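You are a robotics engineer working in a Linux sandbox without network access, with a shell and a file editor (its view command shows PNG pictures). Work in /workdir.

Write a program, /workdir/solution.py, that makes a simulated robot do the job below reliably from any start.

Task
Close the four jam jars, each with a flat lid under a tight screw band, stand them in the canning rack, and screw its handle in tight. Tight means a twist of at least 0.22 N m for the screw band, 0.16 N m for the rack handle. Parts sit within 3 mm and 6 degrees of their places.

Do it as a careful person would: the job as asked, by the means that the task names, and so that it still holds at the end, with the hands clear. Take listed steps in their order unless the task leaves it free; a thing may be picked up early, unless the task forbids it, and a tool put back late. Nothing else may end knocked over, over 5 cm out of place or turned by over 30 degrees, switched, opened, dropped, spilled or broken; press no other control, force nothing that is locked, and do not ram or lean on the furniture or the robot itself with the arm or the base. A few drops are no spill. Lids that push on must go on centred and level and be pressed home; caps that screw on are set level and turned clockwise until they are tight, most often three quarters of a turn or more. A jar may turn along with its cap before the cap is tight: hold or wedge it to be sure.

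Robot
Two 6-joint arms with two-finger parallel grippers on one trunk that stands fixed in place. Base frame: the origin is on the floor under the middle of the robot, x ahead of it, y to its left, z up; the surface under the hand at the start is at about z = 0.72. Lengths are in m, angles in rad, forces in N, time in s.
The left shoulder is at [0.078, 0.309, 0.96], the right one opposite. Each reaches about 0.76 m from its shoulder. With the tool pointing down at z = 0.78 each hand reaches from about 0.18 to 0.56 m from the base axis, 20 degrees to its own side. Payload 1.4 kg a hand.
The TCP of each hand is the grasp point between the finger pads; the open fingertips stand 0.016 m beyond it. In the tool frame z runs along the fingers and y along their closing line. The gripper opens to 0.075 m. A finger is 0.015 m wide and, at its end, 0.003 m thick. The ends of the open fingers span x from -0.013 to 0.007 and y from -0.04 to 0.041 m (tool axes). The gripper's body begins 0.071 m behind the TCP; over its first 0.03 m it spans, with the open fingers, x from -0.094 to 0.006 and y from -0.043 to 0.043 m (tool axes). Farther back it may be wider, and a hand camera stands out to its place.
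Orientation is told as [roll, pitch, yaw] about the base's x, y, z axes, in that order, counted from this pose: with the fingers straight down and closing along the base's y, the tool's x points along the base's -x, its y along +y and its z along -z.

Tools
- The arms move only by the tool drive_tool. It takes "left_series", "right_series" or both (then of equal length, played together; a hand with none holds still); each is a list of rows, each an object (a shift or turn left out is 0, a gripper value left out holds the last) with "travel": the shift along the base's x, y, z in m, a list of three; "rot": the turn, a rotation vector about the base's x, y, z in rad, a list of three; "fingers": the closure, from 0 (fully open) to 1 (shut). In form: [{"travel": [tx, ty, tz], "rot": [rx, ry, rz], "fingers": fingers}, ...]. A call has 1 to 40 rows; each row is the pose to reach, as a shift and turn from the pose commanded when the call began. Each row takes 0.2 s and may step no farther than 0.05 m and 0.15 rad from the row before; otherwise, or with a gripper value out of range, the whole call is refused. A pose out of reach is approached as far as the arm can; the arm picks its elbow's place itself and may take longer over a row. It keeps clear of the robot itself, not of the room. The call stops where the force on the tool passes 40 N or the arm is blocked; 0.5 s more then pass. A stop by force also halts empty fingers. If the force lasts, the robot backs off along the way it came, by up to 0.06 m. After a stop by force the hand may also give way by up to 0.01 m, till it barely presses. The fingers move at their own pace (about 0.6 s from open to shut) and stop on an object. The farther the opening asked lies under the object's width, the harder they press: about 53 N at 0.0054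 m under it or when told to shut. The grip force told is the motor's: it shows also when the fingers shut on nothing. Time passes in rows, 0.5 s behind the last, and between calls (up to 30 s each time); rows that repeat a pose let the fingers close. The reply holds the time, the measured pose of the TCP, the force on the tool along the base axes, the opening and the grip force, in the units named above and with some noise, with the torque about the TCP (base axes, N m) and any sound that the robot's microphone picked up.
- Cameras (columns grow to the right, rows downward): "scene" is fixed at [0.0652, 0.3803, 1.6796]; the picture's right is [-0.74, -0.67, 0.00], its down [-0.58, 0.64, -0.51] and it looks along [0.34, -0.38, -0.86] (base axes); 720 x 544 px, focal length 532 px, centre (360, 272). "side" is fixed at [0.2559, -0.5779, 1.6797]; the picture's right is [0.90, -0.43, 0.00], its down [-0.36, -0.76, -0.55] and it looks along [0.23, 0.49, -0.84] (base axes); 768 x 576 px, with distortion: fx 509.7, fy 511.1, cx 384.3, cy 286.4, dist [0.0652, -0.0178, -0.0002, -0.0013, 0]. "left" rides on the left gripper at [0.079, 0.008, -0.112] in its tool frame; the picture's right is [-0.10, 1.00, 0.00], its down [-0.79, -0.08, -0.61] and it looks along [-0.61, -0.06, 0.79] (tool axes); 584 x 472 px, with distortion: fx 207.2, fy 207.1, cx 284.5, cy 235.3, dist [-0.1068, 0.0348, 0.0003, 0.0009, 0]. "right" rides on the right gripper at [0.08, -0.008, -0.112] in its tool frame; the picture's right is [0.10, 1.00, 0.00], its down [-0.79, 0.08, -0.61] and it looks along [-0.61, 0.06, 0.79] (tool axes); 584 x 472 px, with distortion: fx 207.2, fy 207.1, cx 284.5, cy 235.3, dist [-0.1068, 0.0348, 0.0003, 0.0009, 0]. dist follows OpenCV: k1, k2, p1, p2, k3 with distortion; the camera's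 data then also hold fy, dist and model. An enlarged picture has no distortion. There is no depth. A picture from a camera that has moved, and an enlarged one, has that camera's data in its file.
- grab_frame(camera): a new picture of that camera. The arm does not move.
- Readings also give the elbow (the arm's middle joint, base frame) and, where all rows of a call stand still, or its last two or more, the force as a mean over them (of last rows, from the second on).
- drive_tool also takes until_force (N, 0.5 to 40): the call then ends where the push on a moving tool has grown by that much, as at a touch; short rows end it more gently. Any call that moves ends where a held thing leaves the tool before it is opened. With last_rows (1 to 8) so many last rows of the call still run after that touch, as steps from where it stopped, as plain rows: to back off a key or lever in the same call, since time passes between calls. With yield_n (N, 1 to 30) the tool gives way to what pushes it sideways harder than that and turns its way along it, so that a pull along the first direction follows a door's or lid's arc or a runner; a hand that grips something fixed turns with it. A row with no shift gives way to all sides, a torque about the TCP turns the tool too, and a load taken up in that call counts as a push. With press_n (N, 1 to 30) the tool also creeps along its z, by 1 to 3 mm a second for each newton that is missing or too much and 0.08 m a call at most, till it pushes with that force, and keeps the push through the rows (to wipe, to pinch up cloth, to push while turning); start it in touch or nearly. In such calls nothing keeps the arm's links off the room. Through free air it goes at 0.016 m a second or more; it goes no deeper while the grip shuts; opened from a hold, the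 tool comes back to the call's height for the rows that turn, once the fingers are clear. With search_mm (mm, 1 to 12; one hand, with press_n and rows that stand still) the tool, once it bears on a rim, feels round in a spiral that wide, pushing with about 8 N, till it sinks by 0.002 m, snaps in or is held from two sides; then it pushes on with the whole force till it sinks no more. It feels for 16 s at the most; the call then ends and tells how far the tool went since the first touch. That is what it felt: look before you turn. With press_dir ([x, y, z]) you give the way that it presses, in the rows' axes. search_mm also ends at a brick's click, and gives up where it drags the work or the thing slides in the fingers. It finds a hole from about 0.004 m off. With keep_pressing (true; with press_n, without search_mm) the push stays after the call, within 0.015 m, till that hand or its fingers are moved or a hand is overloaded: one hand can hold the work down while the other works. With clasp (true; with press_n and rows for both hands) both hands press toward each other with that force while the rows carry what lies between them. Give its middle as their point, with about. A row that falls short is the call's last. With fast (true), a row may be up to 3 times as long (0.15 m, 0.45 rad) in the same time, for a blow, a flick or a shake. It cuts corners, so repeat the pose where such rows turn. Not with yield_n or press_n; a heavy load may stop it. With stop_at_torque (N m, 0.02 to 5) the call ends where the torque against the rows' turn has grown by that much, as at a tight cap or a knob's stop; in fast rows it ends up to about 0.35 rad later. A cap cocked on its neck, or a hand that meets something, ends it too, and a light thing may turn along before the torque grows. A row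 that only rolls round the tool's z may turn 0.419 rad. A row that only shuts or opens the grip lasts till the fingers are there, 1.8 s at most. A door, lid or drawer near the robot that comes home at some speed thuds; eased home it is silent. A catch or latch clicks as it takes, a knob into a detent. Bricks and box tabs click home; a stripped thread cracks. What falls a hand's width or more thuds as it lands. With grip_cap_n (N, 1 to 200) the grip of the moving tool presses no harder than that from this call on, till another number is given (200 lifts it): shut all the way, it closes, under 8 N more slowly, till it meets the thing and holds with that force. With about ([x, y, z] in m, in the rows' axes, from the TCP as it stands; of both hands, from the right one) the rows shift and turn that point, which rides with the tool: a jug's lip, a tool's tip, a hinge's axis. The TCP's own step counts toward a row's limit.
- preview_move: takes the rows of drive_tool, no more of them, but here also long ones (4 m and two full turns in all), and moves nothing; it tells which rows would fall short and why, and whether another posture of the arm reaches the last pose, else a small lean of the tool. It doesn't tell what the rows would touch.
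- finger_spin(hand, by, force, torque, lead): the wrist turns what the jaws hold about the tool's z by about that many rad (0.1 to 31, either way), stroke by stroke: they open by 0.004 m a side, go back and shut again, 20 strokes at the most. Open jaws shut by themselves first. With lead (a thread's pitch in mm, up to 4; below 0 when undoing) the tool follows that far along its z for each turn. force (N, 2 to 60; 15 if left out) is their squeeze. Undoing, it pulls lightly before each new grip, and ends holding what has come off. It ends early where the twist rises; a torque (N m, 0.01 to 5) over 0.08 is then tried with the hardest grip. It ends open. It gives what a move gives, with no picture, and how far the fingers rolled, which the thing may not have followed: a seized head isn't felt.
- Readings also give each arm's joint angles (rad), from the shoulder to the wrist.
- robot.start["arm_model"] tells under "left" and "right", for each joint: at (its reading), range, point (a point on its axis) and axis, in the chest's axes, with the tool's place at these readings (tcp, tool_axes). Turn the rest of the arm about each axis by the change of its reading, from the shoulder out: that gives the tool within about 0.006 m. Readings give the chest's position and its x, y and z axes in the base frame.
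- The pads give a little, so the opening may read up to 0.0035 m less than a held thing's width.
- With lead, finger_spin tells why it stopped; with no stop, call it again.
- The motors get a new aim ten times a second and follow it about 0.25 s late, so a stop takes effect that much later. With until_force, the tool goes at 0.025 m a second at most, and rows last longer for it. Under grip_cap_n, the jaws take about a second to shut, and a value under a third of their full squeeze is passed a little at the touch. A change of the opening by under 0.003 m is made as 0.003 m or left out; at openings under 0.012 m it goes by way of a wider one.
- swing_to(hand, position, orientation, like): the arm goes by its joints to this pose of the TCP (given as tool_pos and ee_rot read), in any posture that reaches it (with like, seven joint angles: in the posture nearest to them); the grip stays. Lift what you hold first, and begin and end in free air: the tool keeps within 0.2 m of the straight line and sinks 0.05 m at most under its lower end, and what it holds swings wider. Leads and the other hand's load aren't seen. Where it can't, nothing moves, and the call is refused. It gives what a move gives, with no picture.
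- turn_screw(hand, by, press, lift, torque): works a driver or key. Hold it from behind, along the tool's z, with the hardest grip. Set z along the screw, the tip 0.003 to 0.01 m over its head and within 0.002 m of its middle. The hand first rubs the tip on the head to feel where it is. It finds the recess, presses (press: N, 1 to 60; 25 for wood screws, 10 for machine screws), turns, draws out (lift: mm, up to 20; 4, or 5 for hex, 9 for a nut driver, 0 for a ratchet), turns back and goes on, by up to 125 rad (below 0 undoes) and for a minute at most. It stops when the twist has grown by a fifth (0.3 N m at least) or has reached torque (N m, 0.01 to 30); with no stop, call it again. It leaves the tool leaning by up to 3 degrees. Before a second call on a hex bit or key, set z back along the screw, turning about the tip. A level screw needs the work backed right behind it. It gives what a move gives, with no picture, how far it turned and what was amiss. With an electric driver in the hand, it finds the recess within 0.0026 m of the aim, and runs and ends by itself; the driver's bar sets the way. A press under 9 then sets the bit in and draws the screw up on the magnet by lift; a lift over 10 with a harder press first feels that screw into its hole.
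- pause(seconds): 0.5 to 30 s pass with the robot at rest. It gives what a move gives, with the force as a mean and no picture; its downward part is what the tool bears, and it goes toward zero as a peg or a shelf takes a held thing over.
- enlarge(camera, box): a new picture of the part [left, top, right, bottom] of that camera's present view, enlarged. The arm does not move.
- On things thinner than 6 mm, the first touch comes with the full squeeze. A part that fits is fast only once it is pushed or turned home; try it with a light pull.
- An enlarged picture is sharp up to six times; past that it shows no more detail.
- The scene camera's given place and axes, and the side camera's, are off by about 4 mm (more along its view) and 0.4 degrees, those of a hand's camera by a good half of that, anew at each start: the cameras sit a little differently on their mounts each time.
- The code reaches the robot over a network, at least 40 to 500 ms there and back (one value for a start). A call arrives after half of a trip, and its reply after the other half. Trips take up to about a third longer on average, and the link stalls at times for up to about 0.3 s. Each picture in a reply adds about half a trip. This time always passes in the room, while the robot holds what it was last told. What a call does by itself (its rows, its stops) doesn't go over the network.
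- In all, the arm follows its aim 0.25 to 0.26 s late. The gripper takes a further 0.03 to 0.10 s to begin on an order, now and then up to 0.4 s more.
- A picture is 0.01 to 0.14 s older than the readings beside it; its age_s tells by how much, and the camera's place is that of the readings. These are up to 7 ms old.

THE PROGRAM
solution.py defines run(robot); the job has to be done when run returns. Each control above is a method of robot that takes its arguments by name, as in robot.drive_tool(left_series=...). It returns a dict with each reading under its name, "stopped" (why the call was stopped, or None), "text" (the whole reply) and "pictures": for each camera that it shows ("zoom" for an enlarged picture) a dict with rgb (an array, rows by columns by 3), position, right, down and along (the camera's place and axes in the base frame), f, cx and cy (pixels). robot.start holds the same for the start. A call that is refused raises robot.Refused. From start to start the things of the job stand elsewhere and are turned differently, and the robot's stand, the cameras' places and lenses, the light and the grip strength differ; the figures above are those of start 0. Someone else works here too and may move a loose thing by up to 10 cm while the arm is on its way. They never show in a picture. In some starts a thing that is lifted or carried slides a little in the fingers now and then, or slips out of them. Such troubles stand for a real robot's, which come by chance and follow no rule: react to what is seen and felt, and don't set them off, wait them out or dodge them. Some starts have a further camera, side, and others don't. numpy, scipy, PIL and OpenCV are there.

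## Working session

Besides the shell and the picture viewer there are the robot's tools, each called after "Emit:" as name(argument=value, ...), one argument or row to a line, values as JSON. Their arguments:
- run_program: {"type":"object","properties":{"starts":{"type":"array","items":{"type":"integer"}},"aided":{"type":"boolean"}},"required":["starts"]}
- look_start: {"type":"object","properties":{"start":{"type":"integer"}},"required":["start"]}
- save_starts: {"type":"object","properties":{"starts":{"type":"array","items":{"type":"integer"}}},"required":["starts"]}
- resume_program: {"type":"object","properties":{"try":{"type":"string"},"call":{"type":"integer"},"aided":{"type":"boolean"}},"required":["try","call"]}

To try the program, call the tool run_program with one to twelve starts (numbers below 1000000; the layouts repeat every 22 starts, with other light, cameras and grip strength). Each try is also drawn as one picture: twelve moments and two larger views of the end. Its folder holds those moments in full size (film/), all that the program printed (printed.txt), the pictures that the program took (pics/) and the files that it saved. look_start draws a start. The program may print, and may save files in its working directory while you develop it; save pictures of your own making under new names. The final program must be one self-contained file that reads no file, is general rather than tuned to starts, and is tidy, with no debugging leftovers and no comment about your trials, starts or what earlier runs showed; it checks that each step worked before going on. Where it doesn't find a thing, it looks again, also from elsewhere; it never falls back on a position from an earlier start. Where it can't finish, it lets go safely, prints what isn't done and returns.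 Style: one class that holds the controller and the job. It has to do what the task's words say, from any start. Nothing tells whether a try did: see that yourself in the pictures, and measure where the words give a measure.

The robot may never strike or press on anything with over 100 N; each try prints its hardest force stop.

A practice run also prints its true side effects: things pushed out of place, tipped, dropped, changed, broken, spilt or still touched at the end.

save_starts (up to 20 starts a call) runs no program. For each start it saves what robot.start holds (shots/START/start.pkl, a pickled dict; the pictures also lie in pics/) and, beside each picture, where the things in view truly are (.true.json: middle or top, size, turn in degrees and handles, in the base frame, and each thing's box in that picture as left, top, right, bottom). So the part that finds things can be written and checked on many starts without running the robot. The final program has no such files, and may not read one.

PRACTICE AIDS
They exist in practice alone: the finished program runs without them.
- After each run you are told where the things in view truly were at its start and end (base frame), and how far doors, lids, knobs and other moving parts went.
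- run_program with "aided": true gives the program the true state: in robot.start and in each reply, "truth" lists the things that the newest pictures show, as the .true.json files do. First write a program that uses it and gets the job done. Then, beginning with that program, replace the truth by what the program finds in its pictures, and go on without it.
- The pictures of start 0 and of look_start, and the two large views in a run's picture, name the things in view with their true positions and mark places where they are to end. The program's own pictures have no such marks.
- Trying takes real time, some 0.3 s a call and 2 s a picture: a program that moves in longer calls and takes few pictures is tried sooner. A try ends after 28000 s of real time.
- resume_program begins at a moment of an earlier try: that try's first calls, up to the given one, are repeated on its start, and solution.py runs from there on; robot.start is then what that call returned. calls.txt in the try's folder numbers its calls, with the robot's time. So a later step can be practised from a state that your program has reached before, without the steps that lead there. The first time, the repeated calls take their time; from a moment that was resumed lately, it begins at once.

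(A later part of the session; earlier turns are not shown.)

```bash
cd /workdir; cat src/e_world.py src/e2_find.py
```

```text
# ---------------------------------------------------------------- the things

BODIES = {
    "jar": [(0.028, -0.033, 0.018), (0.0255, 0.018, 0.033)],
    "lid": [(0.025, -0.002, 0.002)],
    "band": [(0.0285, -0.007, 0.007)],
    "handle": [(0.008, -0.051, -0.033), (0.005, -0.033, 0.025), (0.016, 0.025, 0.051)],
    "rack": [(0.098, -0.004, 0.0), (0.01, 0.0, 0.022)],
}
RINGS = 0.044 * np.array([(1, 1, 0), (-1, 1, 0), (-1, -1, 0), (1, -1, 0)])
BOARD_HALF = np.array([0.14, 0.135, 0.008])
OPEN_JAR, LIDDED, BANDED, CLOSED = range(4)
# how high over a jar's middle a lid lies, a band rests on its thread and a band is home
LID_SEAT, BAND_START, BAND_SEAT = 0.033, 0.036, 0.030


class Thing:
    """A part of the job: its kind and pose, and for a jar how far its closing has got."""

    def __init__(self, kind, pose, stage=OPEN_JAR):
        self.kind, self.pose = kind, pose
        self.stage, self.cap, self.screwed = stage, LID_SEAT, 0.0

    @property
    def place(self):
        return self.pose[:3, 3]

    @property
    def axis(self):
        return self.pose[:3, 2]

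    @property
    def upright(self):
        return self.axis[2] > 0.98

    @property
    def extent(self):
        return {"board": 0.2, "rack": 0.1}.get(self.kind, 0.055)

    @property
    def pinch(self):
        return PINCH["closed jar" if self.stage >= BANDED and self.upright else self.kind]

    @property
    def foot(self):
        """The middle of its lower end, in its own frame."""
        return BODIES[self.kind][0][1] * UP

    def mark(self):
        """The shape to know it by, how far along its axis that sits, and the least contrast that counts."""
        if self.stage == LIDDED:
            return LID, LID_SEAT, 0.3
        if self.stage >= BANDED:
            return (BAND, self.cap, 0.5) if self.axis[2] > 0.8 else (BANDED_JAR, 0.0, 0.27)
        return {"jar": (JAR, 0.0, 0.27), "lid": (LID, 0.0, 0.3), "band": (BAND, 0.0, 0.5),
                "handle": (HANDLE, 0.0, 0.3)}[self.kind]

    def match(self, places, turns, views, slack, width=0.003):
        """Takes on the pose near one of these that fits the views best; tells how plain it is, from 1 up."""
        shape, height, least = self.mark()
        pose, score = search(shape, places + height * turns[:, :, 2], turns, views, slack, width)
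        self.pose = pose @ frame(-height * UP, np.eye(3))
        return score / least

    def cylinders(self):
        """(middle, radius, half height) of the cylinders that it fills, in its own frame."""
        solids = [((low + high) / 2 * UP, r, (high - low) / 2) for r, low, high in BODIES[self.kind]]
        if self.kind == "rack":
            solids += [(ring + 0.0155 * UP, 0.034, 0.0155) for ring in RINGS]
        if self.stage > OPEN_JAR:
            solids.append((0.029 * UP, 0.0285 if self.stage > LIDDED else 0.025, 0.007))
        return solids

    def corners(self, margin=0.0):
        """Points on the rims of its cylinders, in its own frame."""
        ring = heading(np.arange(12) * np.pi / 6)
        return np.vstack([middle + (r + margin) * ring + end * (half + margin) * UP
                          for middle, r, half in self.cylinders() for end in (-1, 1)])

    def hulls(self):
        """The corners of the convex pieces that hide what lies behind it, in its own frame."""
        if self.kind != "band":
            return [self.corners(0.001)]
        wall = box((0.019, 0.0305), 0, (-0.008, 0.008)) @ rot(np.arange(13)[:, None] * np.pi / 6 * UP)
        return np.hstack([wall[:-1], wall[1:]])

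    def distance(self, points):
        """How far points lie outside it."""
        local = (points - self.place) @ self.pose[:3, :3]
        if self.kind == "board":
            return box_distance(np.abs(local) - BOARD_HALF)
        return np.min([box_distance(np.stack([np.linalg.norm((local - middle)[..., :2], axis=-1) - r,
                                              np.abs(local[..., 2] - middle[2]) - half], -1))
                       for middle, r, half in self.cylinders()], 0)


def box_distance(beyond):
    return np.linalg.norm(np.maximum(beyond, 0), axis=-1) + np.minimum(beyond.max(-1), 0)


def clearance(poses, balls, things, floor=TABLE_Z):
    """How far balls that ride on each pose stay from the table and from the things."""
    points = poses[:, None, :3, 3] + balls[:, :3] @ poses[:, :3, :3].transpose(0, 2, 1)
    least = (points[..., 2] - floor - balls[:, 3]).min(1)
    for thing in things:
        near = np.sum((points - thing.place) ** 2, -1) < (thing.extent + balls[:, 3] + 0.03) ** 2
        if near.any():
            free = np.full(near.shape, np.inf)
            free[near] = thing.distance(points[near])
            least = np.minimum(least, (free - balls[:, 3]).min(1))
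    return least


# where on its axis a thing is pinched, how far beyond the TCP that is, its width, the opening, the squeeze,
# and how far the hand may be tilted from its axis
Pinch = namedtuple("Pinch", "height depth width gap force tilt")
PINCH = {"jar": Pinch(0.005, 0.005, 0.055, OPEN, 45, 2.4), "closed jar": Pinch(0.03, 0.009, 0.0555, OPEN, 200, 0.9),
         "lid": Pinch(0.0, 0.0095, 0.049, 0.068, 15, 0.8), "band": Pinch(0.0, 0.012, 0.0555, OPEN, 30, 0.8),
         "handle": Pinch(0.037, 0.005, 0.031, 0.056, 200, 2.4)}
# how a thing can rest on the table: the height of its middle and its tilt
RESTING = {"jar": [(0.033, 0.0), (0.028, np.pi / 2)], "lid": [(0.002, 0.0)], "band": [(0.007, 0.0)],
           "handle": [(0.0135, 1.47)]}
STEP = np.radians(7.5)
AROUND, TILTS = STEP * np.arange(48), STEP * np.arange(-18, 19)


def grips(pinch):
    """The hand's poses in a thing's frame: by tilt from its axis, and by the angle round it."""
    turns = hand_turn(AROUND, TILTS[np.abs(TILTS) <= pinch.tilt, None])
    return frame(pinch.height * UP - turns @ [-0.001, 0, pinch.depth], turns)


def centred(grip):
    """A thing's pose in the hand once the fingers have closed on it."""
    axis = grip[:3, 2]
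    return frame(grip[:3, 3] * [1, 0, 1], align(axis, unit(axis * [1, 0, 1])) @ grip[:3, :3])


def spun(pose, angles):
    """A pose, turned about its own axis."""
    return pose @ frame(np.zeros(3), rot(np.asarray(angles)[..., None] * UP))


def way_out(poses):
    """The direction in which open fingers leave a thing: upward, but across their closing line."""
    closing = poses[..., :3, 1]
    return unit(UP - closing[..., 2:] * closing)


PECKS = [np.zeros(3), *(0.002 * heading(np.radians([0, 120, 240, 300, 60, 180])))]
BAND_TURN, BAND_TWIST = np.radians(540), 0.6


# ---------------------------------------------------------------- finding things

AREA = np.array([[0.16, -0.74], [0.86, 0.5]])
CELL = 0.002
# how a thing is looked for: its kind and stage, the cue, radius and hollow of its blob, how far along its axis
# that blob lies, and its ways to rest, each as (lowest middle, highest middle, least tilt, most tilt)
Form = namedtuple("Form", "kind stage colour radius hollow height rests")
STANDING = [(0.753, 0.757, 0, 0), (0.769, 0.769, 0, 0)]
LYING = [(0.748, 0.748, 1.55, 1.59), (0.764, 0.764, 1.55, 1.59), (0.747, 0.77, 0.2, 1.9)]
FORMS = [Form("jar", BANDED, STEEL, 0.024, True, 0.037, STANDING),
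         Form("jar", BANDED, cue(red=1.2, light=-0.4), 0.026, False, 0.0, LYING),
         Form("jar", LIDDED, BRASS, 0.022, False, 0.035, STANDING),
         Form("jar", OPEN_JAR, cue(red=1.2, light=-0.4), 0.026, False, 0.0, STANDING + LYING),
         Form("band", 0, STEEL, 0.024, True, 0.007,
              [(0.727, 0.727, 0, 0), (0.743, 0.743, 0, 0), (0.73, 0.75, 0.1, 0.6), (0.785, 0.797, 0, 0.5)]),
         Form("lid", 0, BRASS, 0.022, False, 0.0,
              [(0.722, 0.722, 0, 0), (0.738, 0.747, 0, 0), (0.725, 0.749, 0, 0.6), (0.785, 0.79, 0, 0.2)]),
         Form("handle", 0, KNOB, 0.016, False, 0.038, [(0.73, 0.752, 1.2, 1.85), (0.73, 0.752, 1.35, 1.55)])]


def leads(form, view):
    """Places where the view shows a blob of this form, with their strengths."""
    x, y = np.meshgrid(*(np.arange(a, b, CELL) for a, b in AREA.T), indexing="ij")
    places = np.stack([x, y, form.rests[0][1] + 0.008 + form.height * (form.rests[0][3] == 0) + 0 * x], -1)
    pixels = view.project(places)[0]
    level = (view.read(view.features, pixels) @ form.colour[:4]).astype(np.float32)
    if not form.colour[2]:
        level = np.clip(level, 0, 2)
    spread = np.hypot(*np.mgrid[-24:25, -24:25]) * CELL
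    inner = np.exp(-((spread - form.radius) / 0.005) ** 2) if form.hollow else 1.0 * (spread < 0.8 * form.radius)
    outer = (np.abs(spread - 1.4 * form.radius - 0.006) < 0.006) | form.hollow & (spread < 0.014)
    strength = cv2.filter2D(level, -1, (inner / inner.sum() - outer / outer.sum()).astype(np.float32))
    strength *= cv2.erode(view.shows(pixels).astype(np.uint8), np.ones((9, 9)))
    peaks = (strength > 0.25) & (strength >= cv2.dilate(strength, np.ones((21, 21))))
    return list(zip(strength[peaks], places[peaks]))


def resting_poses(form, rest, place, eye, count=600):
    """Poses in one way of resting in which the blob of a form would be seen near a place."""
    random, (low, high, least, most) = np.random.default_rng(0), rest
    count = count if most else count // 2
    turns = rot(random.uniform(least, most, (count, 1)) * heading(random.uniform(0, 2 * np.pi, count)))
    blob, sight = turns[:, :, 2] * form.height, (place - eye) / (place - eye)[2]
    places = place + sight * (random.uniform(low, high, count) + blob[:, 2] - place[2])[:, None] - blob
    return places + random.uniform(-0.013, 0.013, places.shape) * [1, 1, 0], turns


def best_views(views, place, count=3):
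    """The views that show a place largest, each from another standpoint."""
    chosen, round_it = [], place + 0.025 * heading(np.arange(4) * np.pi / 2)
    for view in sorted(views, key=lambda view: dist(view.eye, place) / view.f):
        if view.shows(view.project(round_it)[0]).all() and all(dist(view.eye, other.eye) > 0.02 for other in chosen):
            chosen.append(view)
    return chosen[:count]


def find(form, views, known, most):
    """What looks like this form and isn't known yet, as (plainness, thing), the plainest first."""
    found, tried = [], []
    blobs = [(strength, place, view) for view in views for strength, place in leads(form, view)]
    for _, place, view in sorted(blobs, key=lambda blob: -blob[0]):
        showing = best_views(views, place)
        if len(tried) >= most or not showing or any(dist(place, other) < 0.015 for other in tried):
            continue
        if any(thing.kind == form.kind and thing.distance(place) < 0 for thing in known):
            continue
        tried.append(place)
        for rest in form.rests:
            places, turns = resting_poses(form, rest, place, view.eye)
            thing = Thing(form.kind, frame(places[0], turns[0]), form.stage)
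            slack = [0.01, 0.01, 0.0005 + (rest[1] - rest[0]) / 10, *[1e-4 + 0.05 * bool(rest[3])] * 3]
            found.append((thing.match(places, turns, showing, slack, 0.004), thing))
    return sorted(found, key=lambda item: -item[0])


def board_outline():
    outs = heading(np.arange(4) * np.pi / 2)
    middles, along = outs * BOARD_HALF + BOARD_HALF[2] * UP, np.cross(UP, outs) * (BOARD_HALF - 0.015)
    return Pattern(middles - along, middles + along, outs, cue(grey=1.8, light=0.8), count=12)


def find_board(views, side):
    outline = board_outline()
    guess = frame([0.55, 0.3 * side, BOARD_Z - BOARD_HALF[2]], np.eye(3))
    poses = scatter(guess, [0.13, 0.25, 0, 0, 0, 0.7], 5000)
    return search(outline, *poses, views, [0.03, 0.03, 1e-4, 1e-4, 1e-4, 0.2], 0.012, 6)
```

```bash
cd /workdir; cat src/f_ctl.py src/g_cal.py src/h_plan.py
```

```text
# ---------------------------------------------------------------- the controller and the job

class Trouble(Exception):
    """A step did not work."""


class Canner:
    """Drives the robot and does the job."""

    def __init__(self, robot):
        self.robot = robot
        self.arms = [Arm("left", 1), Arm("right", -1)]
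        self.cameras = robot.start["pictures"]
        self.fixed = {name: np.eye(4) for name in ("scene", "side") if name in self.cameras}
        self.things, self.rack = [], None
        for arm in self.arms:
            arm.read(robot.start)
            arm.command = arm.joints
            arm.eye = inverse(arm.forward(arm.joints)) @ camera_pose(self.cameras[arm.name])

    # ---- moving

    def call(self, control, **arguments):
        reply = getattr(self.robot, control)(**arguments)
        for arm in self.arms:
            arm.read(reply)
        return reply

    def drive(self, arm, path, pace=1.0, gap=None, push=0.0, twist=0.0, **options):
        """Takes the arm through these joint angles while it pushes and twists; tells why if it was stopped."""
        path = np.array([arm.joints, *path])
        path = np.vstack([np.linspace(a, b, 9)[1:] for a, b in zip(path, path[1:])])
        before, leads, bends = arm.joints, arm.leads(path), arm.bends(path, push, twist)
        aims = self.steps(arm, np.vstack([arm.command, path + leads + bends]), pace)
        aims = np.vstack([aims, aims[-1], aims[-1] - CREEPING * leads[-1]])
        stopped = None
        while len(aims) > 1 and not stopped:
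            poses = arm.forward(aims[:41])
            turns = rotvec(poses[1:, :3, :3] @ poses[0, :3, :3].T)
            count = int(np.cumprod(np.linalg.norm(turns, axis=1) < 2.8).sum())
            rows = [{"travel": (pose - poses[0])[:3, 3].tolist(), "rot": turn.tolist()}
                    for pose, turn in zip(poses[1:count + 1], turns)]
            if gap is not None:
                rows[0]["fingers"] = closure(gap)
            reply = self.call("drive_tool", **{arm.name + "_series": rows}, **options)
            stopped = reply["stopped"] or ("out of reach" in reply["text"] and "the hand fell short of its pose")
            aims = aims[count:]
        if stopped:
            arm.command, arm.bend, arm.unsure = arm.joints, np.zeros(6), np.full(6, 0.2)
            return stopped
        arm.command, arm.bend = aims[-1], bends[-1]
        if not arm.bend.any():
            lead = (1 - CREEPING) * np.sign(leads[-1]) * JOINT_DRAG
            arm.trim(np.abs(arm.joints - before) > 3 * JOINT_DRAG, lead)
        return None

    @staticmethod
    def steps(arm, path, pace):
        """Joint angles along a path, evenly spread so that each step is one row."""
        poses = arm.forward(path)
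        shift = np.linalg.norm(np.diff(poses[:, :3, 3], axis=0), axis=1) / 0.04
        turn = np.linalg.norm(rotvec(poses[1:, :3, :3] @ poses[:-1, :3, :3].transpose(0, 2, 1)), axis=1) / 0.12
        swing = np.abs(np.diff(path, axis=0)).max(1) / 0.15
        gone = np.r_[0, np.cumsum(np.max([shift, turn, swing], 0) / pace + 1e-9)]
        easing = np.array([left for left in (0.6, 0.3, 0.1, 0.0) if left < 0.7 * gone[-1]])
        marks = np.r_[np.linspace(0, gone[-1] - easing[0], int(np.ceil(gone[-1])) + 1), gone[-1] - easing[1:]]
        return np.column_stack([np.interp(marks, gone, joint) for joint in path.T])

    @staticmethod
    def line(arm, start, end):
        """Joint angles that take the hand straight from one pose to another."""
        turn = rotvec(end[:3, :3] @ start[:3, :3].T)
        count = 1 + int(max(dist(start[:3, 3], end[:3, 3]) / 0.01, dist(turn) / 0.1))
        share = np.linspace(0, 1, count + 1)[1:, None]
        return arm.joints_for(frame(start[:3, 3] + share * (end - start)[:3, 3], rot(share * turn) @ start[:3, :3]))

    def move(self, arm, path, pace=1.0, **options):
        stopped = self.drive(arm, path, pace, **options)
        if stopped:
            raise Trouble(stopped)

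    def glide(self, arm, pose, pace=0.4, **options):
        self.move(arm, self.line(arm, arm.pose, pose), pace, **options)

    def settle(self, arm, pose, point, within):
        """Brings a point of the hand to where it would be at the pose, within so much along x, y and z."""
        goal = carry(pose, point)
        for _ in range(8):
            miss = (goal - carry(arm.pose, point)) / within
            if dist(miss) < 1:
                return
            places = arm.pose_at(arm.joints + 1e-4 * np.eye(7, 6)) @ np.r_[point, 1]
            slopes = (places[:3, :3] - places[6, :3]) / 1e-4 / within
            for used in ([0], [2], [0, 2], [0, 1, 2]):
                step = np.zeros(6)
                step[used] = np.linalg.solve(slopes[used] @ slopes[used].T + 2e3 * np.eye(len(used)),
                                             slopes[used] @ miss)
                if dist(miss - step[:3] @ slopes) < 0.6:
                    break
            step += np.abs(np.sign(step)) * arm.play + np.sign(step) * JOINT_PLAY
            self.move(arm, [arm.joints + step])

    def fingers(self, arm, gap, force=200):
        self.call("drive_tool", **{arm.name + "_series": [{"fingers": closure(gap)}] * 3}, grip_cap_n=force)

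    # ---- looking

    def camera(self, source):
        """The name of a fixed camera or of an arm's, its pose, and the pose that its pictures tell."""
        if isinstance(source, str):
            told = camera_pose(self.cameras[source])
            return source, self.fixed[source] @ told, told
        return source.name, source.pose @ source.mount() @ source.eye, source.forward(source.joints) @ source.eye

    def look(self, source, place, size, bare=False):
        """An enlarged picture that is so high round a place; None if the camera doesn't face it."""
        name, pose, told = self.camera(source)
        lens, local = self.cameras[name], carry(inverse(pose), place)
        if local[2] < 0.4 * dist(local):
            return None
        flat = local[:2] / local[2]
        k1, k2 = lens.get("dist", (0, 0))[:2]
        pixel = [lens["cx"], lens["cy"]] + lens["f"] * flat * (1 + k1 * flat @ flat + k2 * (flat @ flat) ** 2)
        full = np.array(lens["rgb"].shape[1::-1], float)
        half = full / full[1] * np.clip(lens["f"] * size / 2 / dist(local), 30, full[1] / 2)
        pixel = np.clip(pixel, half, full - half)
        picture = self.robot.enlarge(camera=name, box=[*pixel - half, *pixel + half])["pictures"]["zoom"]
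        view = View(picture, pose @ inverse(told) @ camera_pose(picture))
        for arm in [] if bare else self.arms:
            for hull in arm.hulls()[:3 if arm is source else None]:
                view.cover(hull)
        return view

    # ---- calibrating

    def park(self, arm):
        """Takes the hand up and out to its own side."""
        bearing = 1.2 * arm.side
        rest = frame(arm.shoulder + 0.27 * heading(bearing) - 0.01 * UP, hand_turn(bearing, 0.0))
        if dist(arm.pose[:3, 3], rest[:3, 3]) > 0.03:
            self.travel(arm, rest)

    def sight_rack(self, name):
        """The rack's pose as a fixed camera sees it, or None."""
        middle = frame([0.52, -0.05, RACK_Z], np.eye(3))
        view = self.look(name, middle[:3, 3], 0.7)
        level = np.array([0.02, 0.02, 1e-4, 1e-4, 1e-4, 1e-4])
        pose, _ = search(PLATE, *scatter(middle, [0.22, 0.28, 0, 0, 0, 0], 4000), [view], level, 0.012, 6)
        view = self.look(name, pose[:3, 3], 0.25)
        pose, _ = search(PLATE, *scatter(pose, [0.01, 0.01, 0, 0, 0, 0], 200), [view], level)
        poses = scatter(pose, [0.002, 0.002, 0, 0, 0, np.pi / 4], 3000)
        pose, score = search(HOLES, *poses, [view], [0.01, 0.01, 0.005, 0.006, 0.006, 0.05], 0.002)
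        return pose if score > 0.5 else None

    def find_rack(self):
        """Finds the rack with the fixed cameras, and sets these right by it."""
        seen = {name: self.sight_rack(name) for name in self.fixed}
        seen = {name: pose for name, pose in seen.items() if pose is not None}
        if not seen:
            raise Trouble("the rack isn't seen")
        first = next(iter(seen.values()))
        place = np.r_[np.mean([pose[:2, 3] for pose in seen.values()], 0)[:2], RACK_Z]
        self.rack = Thing("rack", frame(place, align(first[:3, 2], UP) @ first[:3, :3]))
        for name, pose in seen.items():
            quarters = np.round(rotvec(self.rack.pose[:3, :3] @ pose[:3, :3].T)[2] / (np.pi / 2))
            pose = pose @ frame(np.zeros(3), rot(quarters * np.pi / 2 * UP))
            self.fixed[name] = self.rack.pose @ inverse(pose) @ self.fixed[name]

    def stations(self, arm, place, count):
        """Poses high over the work, unlike each other, from which the hand's camera sees a place."""
        low, high = [-0.15, 0.24, 0.89, -0.1, -1.6, -0.9], [0.85, 0.6, 0.98, 0.75, 1.6, 0.9]
        aside, reach, height, tilt, spin, skew = np.random.default_rng(0).uniform(low, high, (20000, 6)).T
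        bearing = arm.bearing(place) + arm.side * aside
        places = arm.shoulder * [1, 1, 0] + reach[:, None] * heading(bearing) + height[:, None] * UP
        poses = frame(places, hand_turn(bearing + skew, tilt, spin - skew))
        joints, cameras = arm.joints_for(poses), poses @ arm.eye
        x, y, depth = np.einsum("ni,nij->jn", place - cameras[:, :3, 3], cameras[:, :3, :3])
        away = np.sqrt(x ** 2 + y ** 2 + depth ** 2)
        good = ((arm.room(joints) > 0.2) & (arm.body_room(joints) > 0.02) & (0.3 < places[:, 0])
                & (places[:, 0] < 0.56) & (away < 0.38)
                & (arm.side * places[:, 1] > -0.08) & (np.abs(x) < 0.85 * depth) & (-0.8 * depth < y)
                & (y < np.where(np.abs(x) < 0.6 * depth, -0.2, 0.2) * depth)
                & (cameras[:, 2, 3] - place[2] > 0.6 * away))
        poses, joints = poses[good], joints[good] * [3, 2, 2, 1.5, 1.5, 1]
        chosen = [int(np.argmin(np.linalg.norm(joints - joints.mean(0), axis=1)))]
        while len(chosen) < count:
            chosen.append(int(np.argmax(np.linalg.norm(joints[:, None] - joints[chosen], axis=-1).min(1))))
        return poses[chosen]

    def calibrate(self, arm):
        """Learns where the hand truly is, from the rack and the fingertips as its camera sees them."""
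        arm.sightings, fingertips = [], []
        for station in self.stations(arm, self.rack.place, 12):
            self.travel(arm, station)
            here = arm.pose @ arm.mount()
            if len(fingertips) < 3:
                view = self.look(arm, arm.pose[:3, 3], 0.1, bare=True)
                view.pose = inverse(here) @ view.pose
                fingertips.append(view)
            doubt = (0.035, 0.12, 0.12) if len(arm.sightings) < 3 else (0.015, 0.04, 0.04)
            pose, score = fit_rack([self.look(arm, self.rack.place, 0.25)], self.rack.pose, *doubt)
            if score > 0.55:
                arm.sightings.append((arm.joints + arm.play, inverse(here) @ pose, self.rack.pose))
                misses = arm.calibrate()
                if misses.max() > 4:
                    del arm.sightings[int(np.argmax(misses))]
            if len(arm.sightings) >= 8:
                break
        slack = np.array([0.007, 0.004, 0.007, 0.001, 0.001, 0.001])
        tips, _ = search(finger_outline(arm.gap), *scatter(np.eye(4), slack, 300), fingertips, slack, 0.002)
        arm.usual[12:15], arm.doubt[12:15] = -tips[:3, 3], 0.0007
        self.park(arm)
        return len(arm.sightings) >= 6 and arm.calibrate().max() < 4

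    # ---- travelling

    def other(self, arm):
        return self.arms[arm is self.arms[0]]

    def obstacles(self, *left_out):
        """What a hand has to keep clear of."""
        left_out += tuple(arm.held for arm in self.arms)
        return [thing for thing in self.things if thing not in left_out]

    def bulk(self, arm, gap=None):
        """Balls that fill the hand and outline what it holds."""
        balls = hand_balls(max(arm.gap, gap or 0))
        if not arm.held:
            return balls
        corners = carry(arm.grip, arm.held.corners())
        return np.vstack([balls, np.c_[corners, np.full(len(corners), 0.001)]])

    def travel(self, arm, goal, gap=None):
        """Takes the hand and what it holds to a pose, over everything that lies between."""
        start, balls, things = arm.pose, self.bulk(arm, gap), [*self.obstacles(), self.other(arm)]
        closest = min(arm.body_room(arm.joints), 0) - 0.005
        for detour in (0.0, 0.06, 0.12):
            for level in np.arange(min(start[2, 3], goal[2, 3]), 1.05, 0.012):
                up, down = (self.climb(arm, pose, level) for pose in (start, goal))
                if up is None or down is None:
                    break
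                halfway = arm.joints_for(shifted(arm.pose_at((up[-1] + down[-1]) / 2), [detour, 0, 0]))
                across = np.vstack([np.linspace(up[-1], halfway, 25), np.linspace(halfway, down[-1], 25)])
                if (clearance(arm.pose_at(across), balls, things).min() > 0.014
                        and arm.body_room(across).min() > closest and arm.room(halfway) > 0):
                    return self.move(arm, [*up, halfway, *down[::-1]], 0.6 if arm.held else 1.0, gap=gap)
        raise Trouble("there is no free way")

    def climb(self, arm, pose, level):
        """Joint angles from a pose up to a level; the hand draws in where it couldn't reach else."""
        rise = max(level - pose[2, 3], 0)
        for inward in (0.0, 0.3, 0.8):
            top = shifted(pose, rise * (UP - inward * heading(arm.bearing(pose[:3, 3]))))
            path = np.vstack([arm.joints_for(pose), self.line(arm, pose, top)])
            if arm.room(path[-1]) > 0.02 or not rise:
                return path
        return None
```

```bash
cd /workdir; cat src/i_pick.py src/j_job.py
```

```text
    # ---- planning

    def ease(self, arm, poses, gap, things):
        """How easily the hand takes each pose and leaves it again: 1 is freely, under 0 not at all."""
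        flat = poses.reshape(-1, 4, 4)
        ease, balls = np.full(len(flat), 1.1), hand_balls(gap)
        for rise in (0.0, 0.05, 0.02):
            able = np.flatnonzero(ease > 0)
            stops = frame(flat[able, :3, 3] + way_out(flat[able]) * rise, flat[able, :3, :3])
            joints = arm.joints_for(stops)
            room = arm.room(joints)
            ease[able] = np.min([ease[able], (room - 0.06) / 0.4, 1 + 0.1 * room], 0)
            keep = ease[able] > 0
            if not keep.any():
                break
            free = clearance(stops[keep], balls, things) + 0.001
            ease[able[keep]] = np.min([ease[able[keep]], free / 0.01, arm.body_room(joints[keep]) / 0.015], 0)
        return ease.reshape(poses.shape[:-2])

    def comfort(self, arm, thing, pose, *left_out):
        """How well each grip suits a thing at a pose: the easier and the more upright the better."""
        hands = pose @ grips(thing.pinch)
        ease = self.ease(arm, hands, thing.pinch.gap, self.obstacles(thing, *left_out))
        lean, roll = np.arccos(-hands[..., 2, 2].clip(-1, 1)), np.abs(hands[..., 2, 1])
        return np.where(ease > 0, ease - 0.6 * lean - roll, -np.inf)

    def free_spots(self, thing):
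        """Places on the table before the robot, and how far each is from everything else."""
        x, y = np.meshgrid(np.arange(0.29, 0.39, 0.02), np.arange(-0.46, 0.29, 0.02))
        places = np.stack([x, y, TABLE_Z + 0.01 + 0 * x], -1).reshape(-1, 3)
        free = np.min([other.distance(places) + 0.03 * (other.kind in ("board", "rack"))
                       for other in self.things if other is not thing], 0)
        return places * [1, 1, 0], free

    def rests(self, thing):
        """Poses in which a thing can be put down on the way, to be taken anew."""
        places, free = self.free_spots(thing)
        merit = np.minimum(free, 0.12) - 0.3 * np.abs(places[:, 0] - 0.33)
        spots = [places[np.argmax(merit - 0.4 * np.abs(places[:, 1] - y))] for y in (-0.3, -0.15, 0.0, 0.15, 0.3)]
        return [frame(spot + (TABLE_Z + height) * UP, rot(tilt * heading(bearing)))
                for spot in spots for height, tilt in RESTING[thing.kind]
                for bearing in (AROUND[::6] if tilt else AROUND[:1])]

    def route(self, thing, goal, *left_out, stops=0):
        """How best to take a thing to a goal with so many stops: (merit, arm, pose of the hand, first stop)."""
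        best, vias = (-np.inf, None, None, None), self.rests(thing) if stops else []
        ahead = {arm: self.comfort(arm, thing, goal, *left_out).max(1) for arm in self.arms}
        ends = [(goal, ahead, np.inf)]
        resting = [{arm: self.comfort(arm, thing, via).max(1) for arm in self.arms} for via in vias]
        for _ in range(stops):
            ends = [(via, here, max(min(np.minimum(here[arm], there[arm]).max(), onward)
                                    for _, there, onward in ends for arm in self.arms))
                    for via, here in zip(vias, resting)]
        for arm in self.arms:
            taking = self.comfort(arm, thing, thing.pose)
            for end, there, onward in ends:
                legs = np.array(np.broadcast_arrays(taking, there[arm][:, None], min(onward, 1.1)))
                merit = legs.min(0) + 0.2 * legs.sum(0)
                if merit.max() > best[0]:
                    hand = thing.pose @ grips(thing.pinch)[np.unravel_index(np.argmax(merit), merit.shape)]
                    best = (merit.max(), arm, hand, end)
        return best

    # ---- picking and placing

    def fetch(self, things, goal, *left_out):
        """Picks up the handiest of some things for a goal and gives the arm; None if it was only relayed."""
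        for arm in self.arms:
            if arm.held in things:
                return arm
        for stops in range(3):
            plans = [(*self.route(thing, goal, *left_out, stops=stops), thing) for thing in things]
            merit, arm, hand, end, thing = max(plans, key=lambda plan: plan[0])
            if merit > -np.inf:
                self.take(arm, thing, hand)
                return self.put(arm, end) if stops else arm
        raise Trouble(f"no {things[0].kind} is within reach")

    def take(self, arm, thing, hand):
        """Looks at a thing from close by and picks it up."""
        self.park(self.other(arm))
        self.stow(arm)
        self.travel(arm, shifted(hand, 0.04 * way_out(hand)), thing.pinch.gap)
        expected, pinch = thing.pose, thing.pinch
        self.sight(thing, arm)
        if dist(thing.place, expected[:3, 3]) > 0.008 or between(thing.axis, expected[:3, 2]) > 0.15:
            raise Trouble(f"the {thing.kind} isn't where it was")
        self.grasp(arm, thing, thing.pose @ inverse(expected) @ hand, pinch)

    def grasp(self, arm, thing, hand, pinch):
        self.glide(arm, hand, 0.25)
        self.settle(arm, hand, (0, 0, pinch.depth), (0.0015, 0.0015, 0.0015))
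        self.fingers(arm, 0, pinch.force)
        if abs(arm.gap - pinch.width) > 0.004:
            raise Trouble(f"the fingers missed the {thing.kind}")
        arm.held, arm.pinch, arm.grip = thing, pinch, centred(inverse(arm.pose) @ thing.pose)

    def bring(self, arm, goal, rise, target=None, stroke=0):
        """Holds what is in the hand so far over a goal, which lies on the target if one is given.

        Of the ways to do so, it takes one that leaves room for a clockwise stroke of so many steps.
        """
        hands = spun(goal, AROUND) @ inverse(arm.grip)
        ease = self.ease(arm, hands, arm.pinch.gap, self.obstacles(target))
        ahead = np.minimum.accumulate([np.roll(ease, k) for k in range(stroke + 1)])
        merit = np.sum((ahead > 0) * (1 + ahead), 0) - np.abs(hands[:, 2, 1]) + 0.6 * -hands[:, 2, 2]
        if ease.max() <= 0:
            raise Trouble(f"no room to put the {arm.held.kind}")
        goal = spun(goal, AROUND[np.argmax(np.where(ease > 0, merit, -np.inf))])
        self.travel(arm, shifted(goal, (rise + 0.025) * UP) @ inverse(arm.grip))
        self.check_grip(arm)
        if target:
            before = target.pose
            self.sight(target, arm)
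            if dist(target.place, before[:3, 3]) > 0.01:
                raise Trouble(f"the {target.kind} isn't where it was")
            goal = target.pose @ inverse(before) @ goal
        self.glide(arm, shifted(goal, rise * UP) @ inverse(arm.grip), 0.2)
        if target:
            self.centre(arm, shifted(goal, rise * UP))
        return goal

    def centre(self, arm, goal):
        self.settle(arm, goal @ inverse(arm.grip), carry(arm.grip, arm.held.foot), (0.0005, 0.0005, 0.0015))

    def put(self, arm, goal):
        """Sets what the hand holds down on the table."""
        goal = self.bring(arm, goal, 0.004)
        self.glide(arm, shifted(goal, -0.001 * UP) @ inverse(arm.grip), 0.1)
        thing = self.release(arm)
        thing.pose = frame(np.r_[thing.place[:2], goal[2, 3]], goal[:3, :3])
        self.sight(thing, arm)

    def stow(self, arm):
        """Frees the hand of what it holds, in whichever way that can be put down."""
        if arm.held:
            self.put(arm, max(self.rests(arm.held), key=lambda rest: rest[2, 2] + 9 * self.ease(
                arm, spun(rest, AROUND) @ inverse(arm.grip), arm.pinch.gap, self.obstacles()).max().clip(-1, 0.3)))

    def insert(self, arm, goal, rise, sink):
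        """Lowers what the hand holds so far from over a goal; where it lands on a rim, it tries a little aside."""
        for aside in PECKS:
            over = shifted(goal, aside + rise * UP)
            if aside.any():
                self.glide(arm, over @ inverse(arm.grip), 0.1)
                self.centre(arm, over)
            self.glide(arm, shifted(over, -sink * UP) @ inverse(arm.grip), 0.1)
            if (arm.pose @ arm.grip)[2, 3] < over[2, 3] - sink + 0.003:
                return shifted(goal, aside)
            self.glide(arm, over @ inverse(arm.grip), 0.1)
        raise Trouble(f"the {arm.held.kind} doesn't go in")

    def relax(self, arm):
        if arm.bend.any():
            self.move(arm, [arm.joints], 0.5)

    def release(self, arm, gap=None):
        """Opens the fingers and takes the hand up and away; gives what it held."""
        self.relax(arm)
        thing, arm.held = arm.held, None
        thing.pose = arm.pose @ arm.grip
        self.fingers(arm, gap or arm.pinch.gap)
        self.glide(arm, shifted(arm.pose, 0.035 * way_out(arm.pose)))
        return thing

    # ---- screwing

    def strokes(self, arm, thing):
        """The best pose to take an upright thing in for a clockwise stroke, and how long that stroke is."""
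        hands = thing.pose @ grips(thing.pinch._replace(tilt=0.8))
        ease = self.ease(arm, hands, thing.pinch.gap, self.obstacles(thing))
        ahead = np.minimum.accumulate([np.roll(ease, k, 1) for k in range(26)])
        steps = np.sum(ahead > 0, 0) - 1
        merit = steps + 0.1 * ahead.clip(0).sum(0) - 15 * np.arccos(-hands[..., 2, 2].clip(-1, 1))
        best = np.unravel_index(np.argmax(np.where(steps > 0, merit, -np.inf)), merit.shape)
        return hands[best], max(steps[best], 0) * STEP

    def regrip(self, arm, thing):
        """Takes an upright thing, turned back as far as the arm allows; gives the stroke that is free."""
        if arm.held:
            self.release(arm)
        hand, stroke = self.strokes(arm, thing)
        if not stroke:
            raise Trouble(f"no room to turn the {thing.kind}")
        self.take(arm, thing, hand)
        return stroke

    def turn(self, arm, seat, by, push, **options):
        """Turns what the hand holds clockwise about an upright axis; tells if the twist stopped it."""
        self.move(arm, [arm.joints], 0.5, push=push)
        start = arm.pose @ arm.grip
        start = frame(np.r_[seat[:2], start[2, 3]], align(start[:3, 2], UP) @ start[:3, :3])
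        path = arm.joints_for(spun(start, np.linspace(0, -by, 2 + int(abs(by) / 0.1))) @ inverse(arm.grip))
        path = path[np.cumprod((arm.room(path) > 0.05) & (arm.body_room(path) > -0.005)) > 0]
        stopped = self.drive(arm, path, 0.8, push=push, **options) if len(path) else None
        if stopped and "torque grew" not in stopped:
            raise Trouble(stopped)
        return bool(stopped)

    def meeting(self, arm):
        """Poses for the hand that holds a jar by its band and for the other one to hold its glass."""
        helper, count = self.other(arm), 40000
        low, high = [0.3, -0.2, 0.81, -0.4, -0.4, 0, 0, 1.4], [0.42, 0.2, 0.95, 0.4, 0.4, 6.3, 6.3, 1.75]
        *place, pitch, roll, spin, around, tilt = np.random.default_rng(0).uniform(low, high, (count, 8)).T
        jars = frame(np.transpose(place), euler("XYZ", pitch, roll, spin))
        turns = hand_turn(around, np.where(np.arange(count) % 2, tilt, -tilt))
        sides = jars @ frame(-0.008 * UP - turns @ [-0.001, 0, 0.003], turns)
        stops = [(helper, sides), (arm, jars @ inverse(arm.grip)), (arm, spun(jars, -0.5) @ inverse(arm.grip)),
                 (helper, sides @ frame(-0.06 * UP, np.eye(3)))]
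        able, ease = np.arange(count), np.ones(count)
        for hand, poses in stops:
            ease[able] = np.minimum(ease[able], (hand.room(hand.joints_for(poses[able])) - 0.1) / 0.25)
            able = able[ease[able] > 0]
        for hand, poses in stops:
            free = clearance(poses[able], self.bulk(hand), self.obstacles())
            free = np.minimum(free, hand.body_room(hand.joints_for(poses[able])))
            ease[able] = np.minimum(ease[able], (free - 0.01) / 0.015)
        for _, poses in stops[1:3]:
            free = clearance(arm.pose @ inverse(poses[able]) @ sides[able], hand_balls(OPEN), [arm], floor=-1.0)
            ease[able] = np.minimum(ease[able], (free - 0.008) / 0.012)
        merit = np.where(ease > 0, ease - 6 * jars[:, 2, 3] - 0.8 * np.hypot(pitch, roll), -np.inf)
        best = int(np.argmax(merit))
        if ease[best] <= 0:
            raise Trouble("no room for both hands")
        return stops[1][1][best], sides[best]

    def strain(self, arm, twist, push=0.0):
        """Twists what the hand holds until it turns no more; gives the twist that the wrist then bears."""
        for _ in range(14):
            before = arm.pose
            self.move(arm, [arm.joints], 0.3, push=push, twist=twist)
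            axis = (arm.pose @ arm.grip)[:3, 2]
            if abs(rotvec(arm.pose[:3, :3] @ before[:3, :3].T) @ axis) < 0.005 or arm.room(arm.joints) < 0.15:
                break
        return float(arm.torque @ axis)

    # ---- the job

    def parts(self, kind):
        return [thing for thing in self.things if thing.kind == kind]

    def worker(self, thing):
        """The arm that turns an upright thing best, and its longest stroke."""
        strokes = [(arm, self.strokes(arm, thing)[1]) for arm in self.arms]
        return max(strokes, key=lambda found: found[1] - 3 * dist(found[0].shoulder, thing.place))

    def side_for(self, jar):
        """The side to close a jar on: two go to each, as the lids do."""
        return 1 if sum(other.place[1] > jar.place[1] for other in self.parts("jar")) < 2 else -1

    def on_bench(self, jar):
        x, y, z = jar.place
        placed = z < 0.756 and 0.26 < x < 0.41 and (jar.stage >= BANDED or self.side_for(jar) * (y + 0.04) > 0.1)
        return jar.upright and placed and self.worker(jar)[1] > 2.0

    def bench(self, jar):
        """Stands a jar where it can be worked on from above."""
        places, free = self.free_spots(jar)
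        side = self.side_for(jar)
        merit = np.minimum(free, 0.08) - 0.2 * np.abs(places[:, 0] - 0.32) - 0.08 * np.abs(places[:, 1] - 0.3 * side + 0.04)
        merit -= side * (places[:, 1] + 0.04) < 0.115
        goal = frame(places[np.argmax(merit)] + (TABLE_Z + 0.033) * UP, np.eye(3))
        arm = self.fetch([jar], goal)
        if arm:
            self.put(arm, goal)

    def cover(self, jar):
        """Lays the next part on a jar: first a lid, then a band."""
        kind, seat, rise = ("lid", LID_SEAT, 0.0075) if jar.stage == OPEN_JAR else ("band", BAND_START, 0.0065)
        if not self.parts(kind):
            raise Trouble(f"no {kind} is seen")
        goal = shifted(jar.pose, (seat + rise) * UP)
        askew = [part for part in self.parts(kind) if dist(part.place, goal[:3, 3]) < 0.03]
        beside = [part for part in self.parts(kind) if (part.place[1] + 0.04) * (jar.place[1] + 0.04) > 0]
        arm = self.fetch(askew or beside or self.parts(kind), goal, jar)
        if not arm:
            return
        self.bring(arm, goal, 0.0, jar)
        part = self.release(arm, arm.pinch.width + 0.014)
        for squeezes in range(4):
            self.sight(part, arm)
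            off = part.place - jar.place - seat * UP
            if dist(off[:2]) < 0.0018 and off[2] < 0.0025 and between(part.axis, UP) < 0.08:
                self.things.remove(part)
                jar.stage, jar.cap = jar.stage + 1, seat
                return
            if dist(off[:2]) > 0.009 or squeezes == 3:
                raise Trouble(f"the {kind} doesn't sit on its jar")
            self.square(arm, jar, part)

    def square(self, arm, jar, part):
        """Centres a lid or a band by squeezing it together with the glass under it, which is as wide."""
        pinch = part.pinch._replace(height=0.012 if part.kind == "band" else 0.026, depth=0.012, tilt=0.3)
        hands = jar.pose @ grips(pinch).reshape(-1, 4, 4)
        ease = self.ease(arm, hands, OPEN, self.obstacles(jar, part))
        along = np.abs(hands[:, :2, 1] @ unit(part.place[:2] - jar.place[:2]))
        hand = hands[np.argmax(np.where(ease > 0, 0.3 * ease + along - 2 * hands[:, 2, 2], -np.inf))]
        self.travel(arm, shifted(hand, 0.05 * UP), OPEN)
        self.glide(arm, hand, 0.25)
        self.settle(arm, hand, (0, 0, 0), (0.0015, 0.0015, 0.0015))
        self.fingers(arm, 0, 7)
        self.fingers(arm, OPEN)
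        self.glide(arm, shifted(hand, 0.05 * UP))
        self.sight(jar, arm)

    def screw_on(self, jar):
        """Runs the band down its thread, then tightens it while the other hand holds the glass."""
        arm = self.worker(jar)[0]
        self.stow(self.other(arm))
        for _ in range(9):
            stroke = self.regrip(arm, jar)
            if jar.screwed > BAND_TURN and jar.cap < BAND_SEAT + 0.003:
                return self.tighten(arm, jar)
            stroke = min(stroke, max(BAND_TURN - jar.screwed + 0.1, 1.0))
            self.turn(arm, jar.place, stroke, 11)
            jar.screwed += stroke
        raise Trouble("the band doesn't go down its thread")

    def tighten(self, arm, jar):
        """Lifts a jar by its band, takes the glass with the other hand and twists the two against each other."""
        spot, helper, back = jar.pose, self.other(arm), frame(-0.06 * UP, np.eye(3))
        hand, side = self.meeting(arm)
        self.travel(arm, hand)
        self.check_grip(arm)
        self.travel(helper, side @ back, OPEN)
        side = arm.pose @ inverse(hand) @ side
        try:
            self.glide(helper, side, 0.25)
            self.settle(helper, side, (0, 0, 0), (0.002, 0.002, 0.002))
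            self.fingers(helper, 0)
            twist = self.strain(arm, BAND_TWIST) if abs(helper.gap - PINCH["jar"].width) < 0.004 else 0.0
        finally:
            self.relax(arm)
            self.fingers(helper, OPEN)
            self.glide(helper, helper.pose @ back)
        if twist > 0.35:
            jar.stage = CLOSED
        self.park(helper)
        self.put(arm, spot)

    def rack_jar(self, jars):
        """Stands one of the jars in the farthest free ring."""
        seats = [self.rack.pose @ frame(ring + 0.033 * UP, np.eye(3)) for ring in RINGS]
        free = [seat for seat in seats if all(dist(seat[:3, 3], jar.place) > 0.03 for jar in self.parts("jar"))]
        goal = max(free, key=lambda seat: seat[0, 3])
        arm = self.fetch(jars, goal, self.rack)
        if arm:
            goal = self.insert(arm, self.bring(arm, goal, 0.035, self.rack), 0.035, 0.012)
            self.glide(arm, shifted(goal, -0.001 * UP) @ inverse(arm.grip), 0.15)
            self.sight(self.release(arm), arm)

    def racked(self, jar):
        off = np.linalg.norm(carry(self.rack.pose, RINGS + 0.033 * UP) - jar.place, axis=1).min()
        return jar.upright and off < 0.006

    def next_step(self):
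        """Does the next thing that is still to do; tells whether there was one."""
        jars = self.parts("jar")
        open_jars = sorted((jar for jar in jars if jar.stage < CLOSED), key=lambda jar: -jar.stage)
        astray = [jar for jar in open_jars if not self.on_bench(jar)]
        loose = [jar for jar in jars if not self.racked(jar)]
        if astray:
            self.bench(min(astray, key=lambda jar: (not jar.upright, jar.place[0])))
        elif open_jars and open_jars[0].stage < BANDED:
            self.cover(open_jars[0])
        elif open_jars:
            self.screw_on(open_jars[0])
        elif loose:
            self.rack_jar(loose)
        else:
            return False
        return True

    def recover(self):
        """Takes the hands clear after a step that failed; what is being carried stays in them."""
        for arm in self.arms:
            self.relax(arm)
            self.call("pause", seconds=0.5)
            if arm.held and abs(arm.gap - arm.pinch.width) > 0.004:
                arm.held = None
            if arm.held and dist((arm.pose @ arm.grip)[:3, 3], arm.held.place) < 0.01:
                self.release(arm)
            elif arm.place[2] < 0.88:
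                if not arm.held:
                    self.fingers(arm, OPEN if arm.gap > 0.02 else 0.05)
                self.move(arm, self.climb(arm, arm.pose, arm.place[2] + 0.04), 0.4)
        for arm in self.arms:
            self.park(arm)
```

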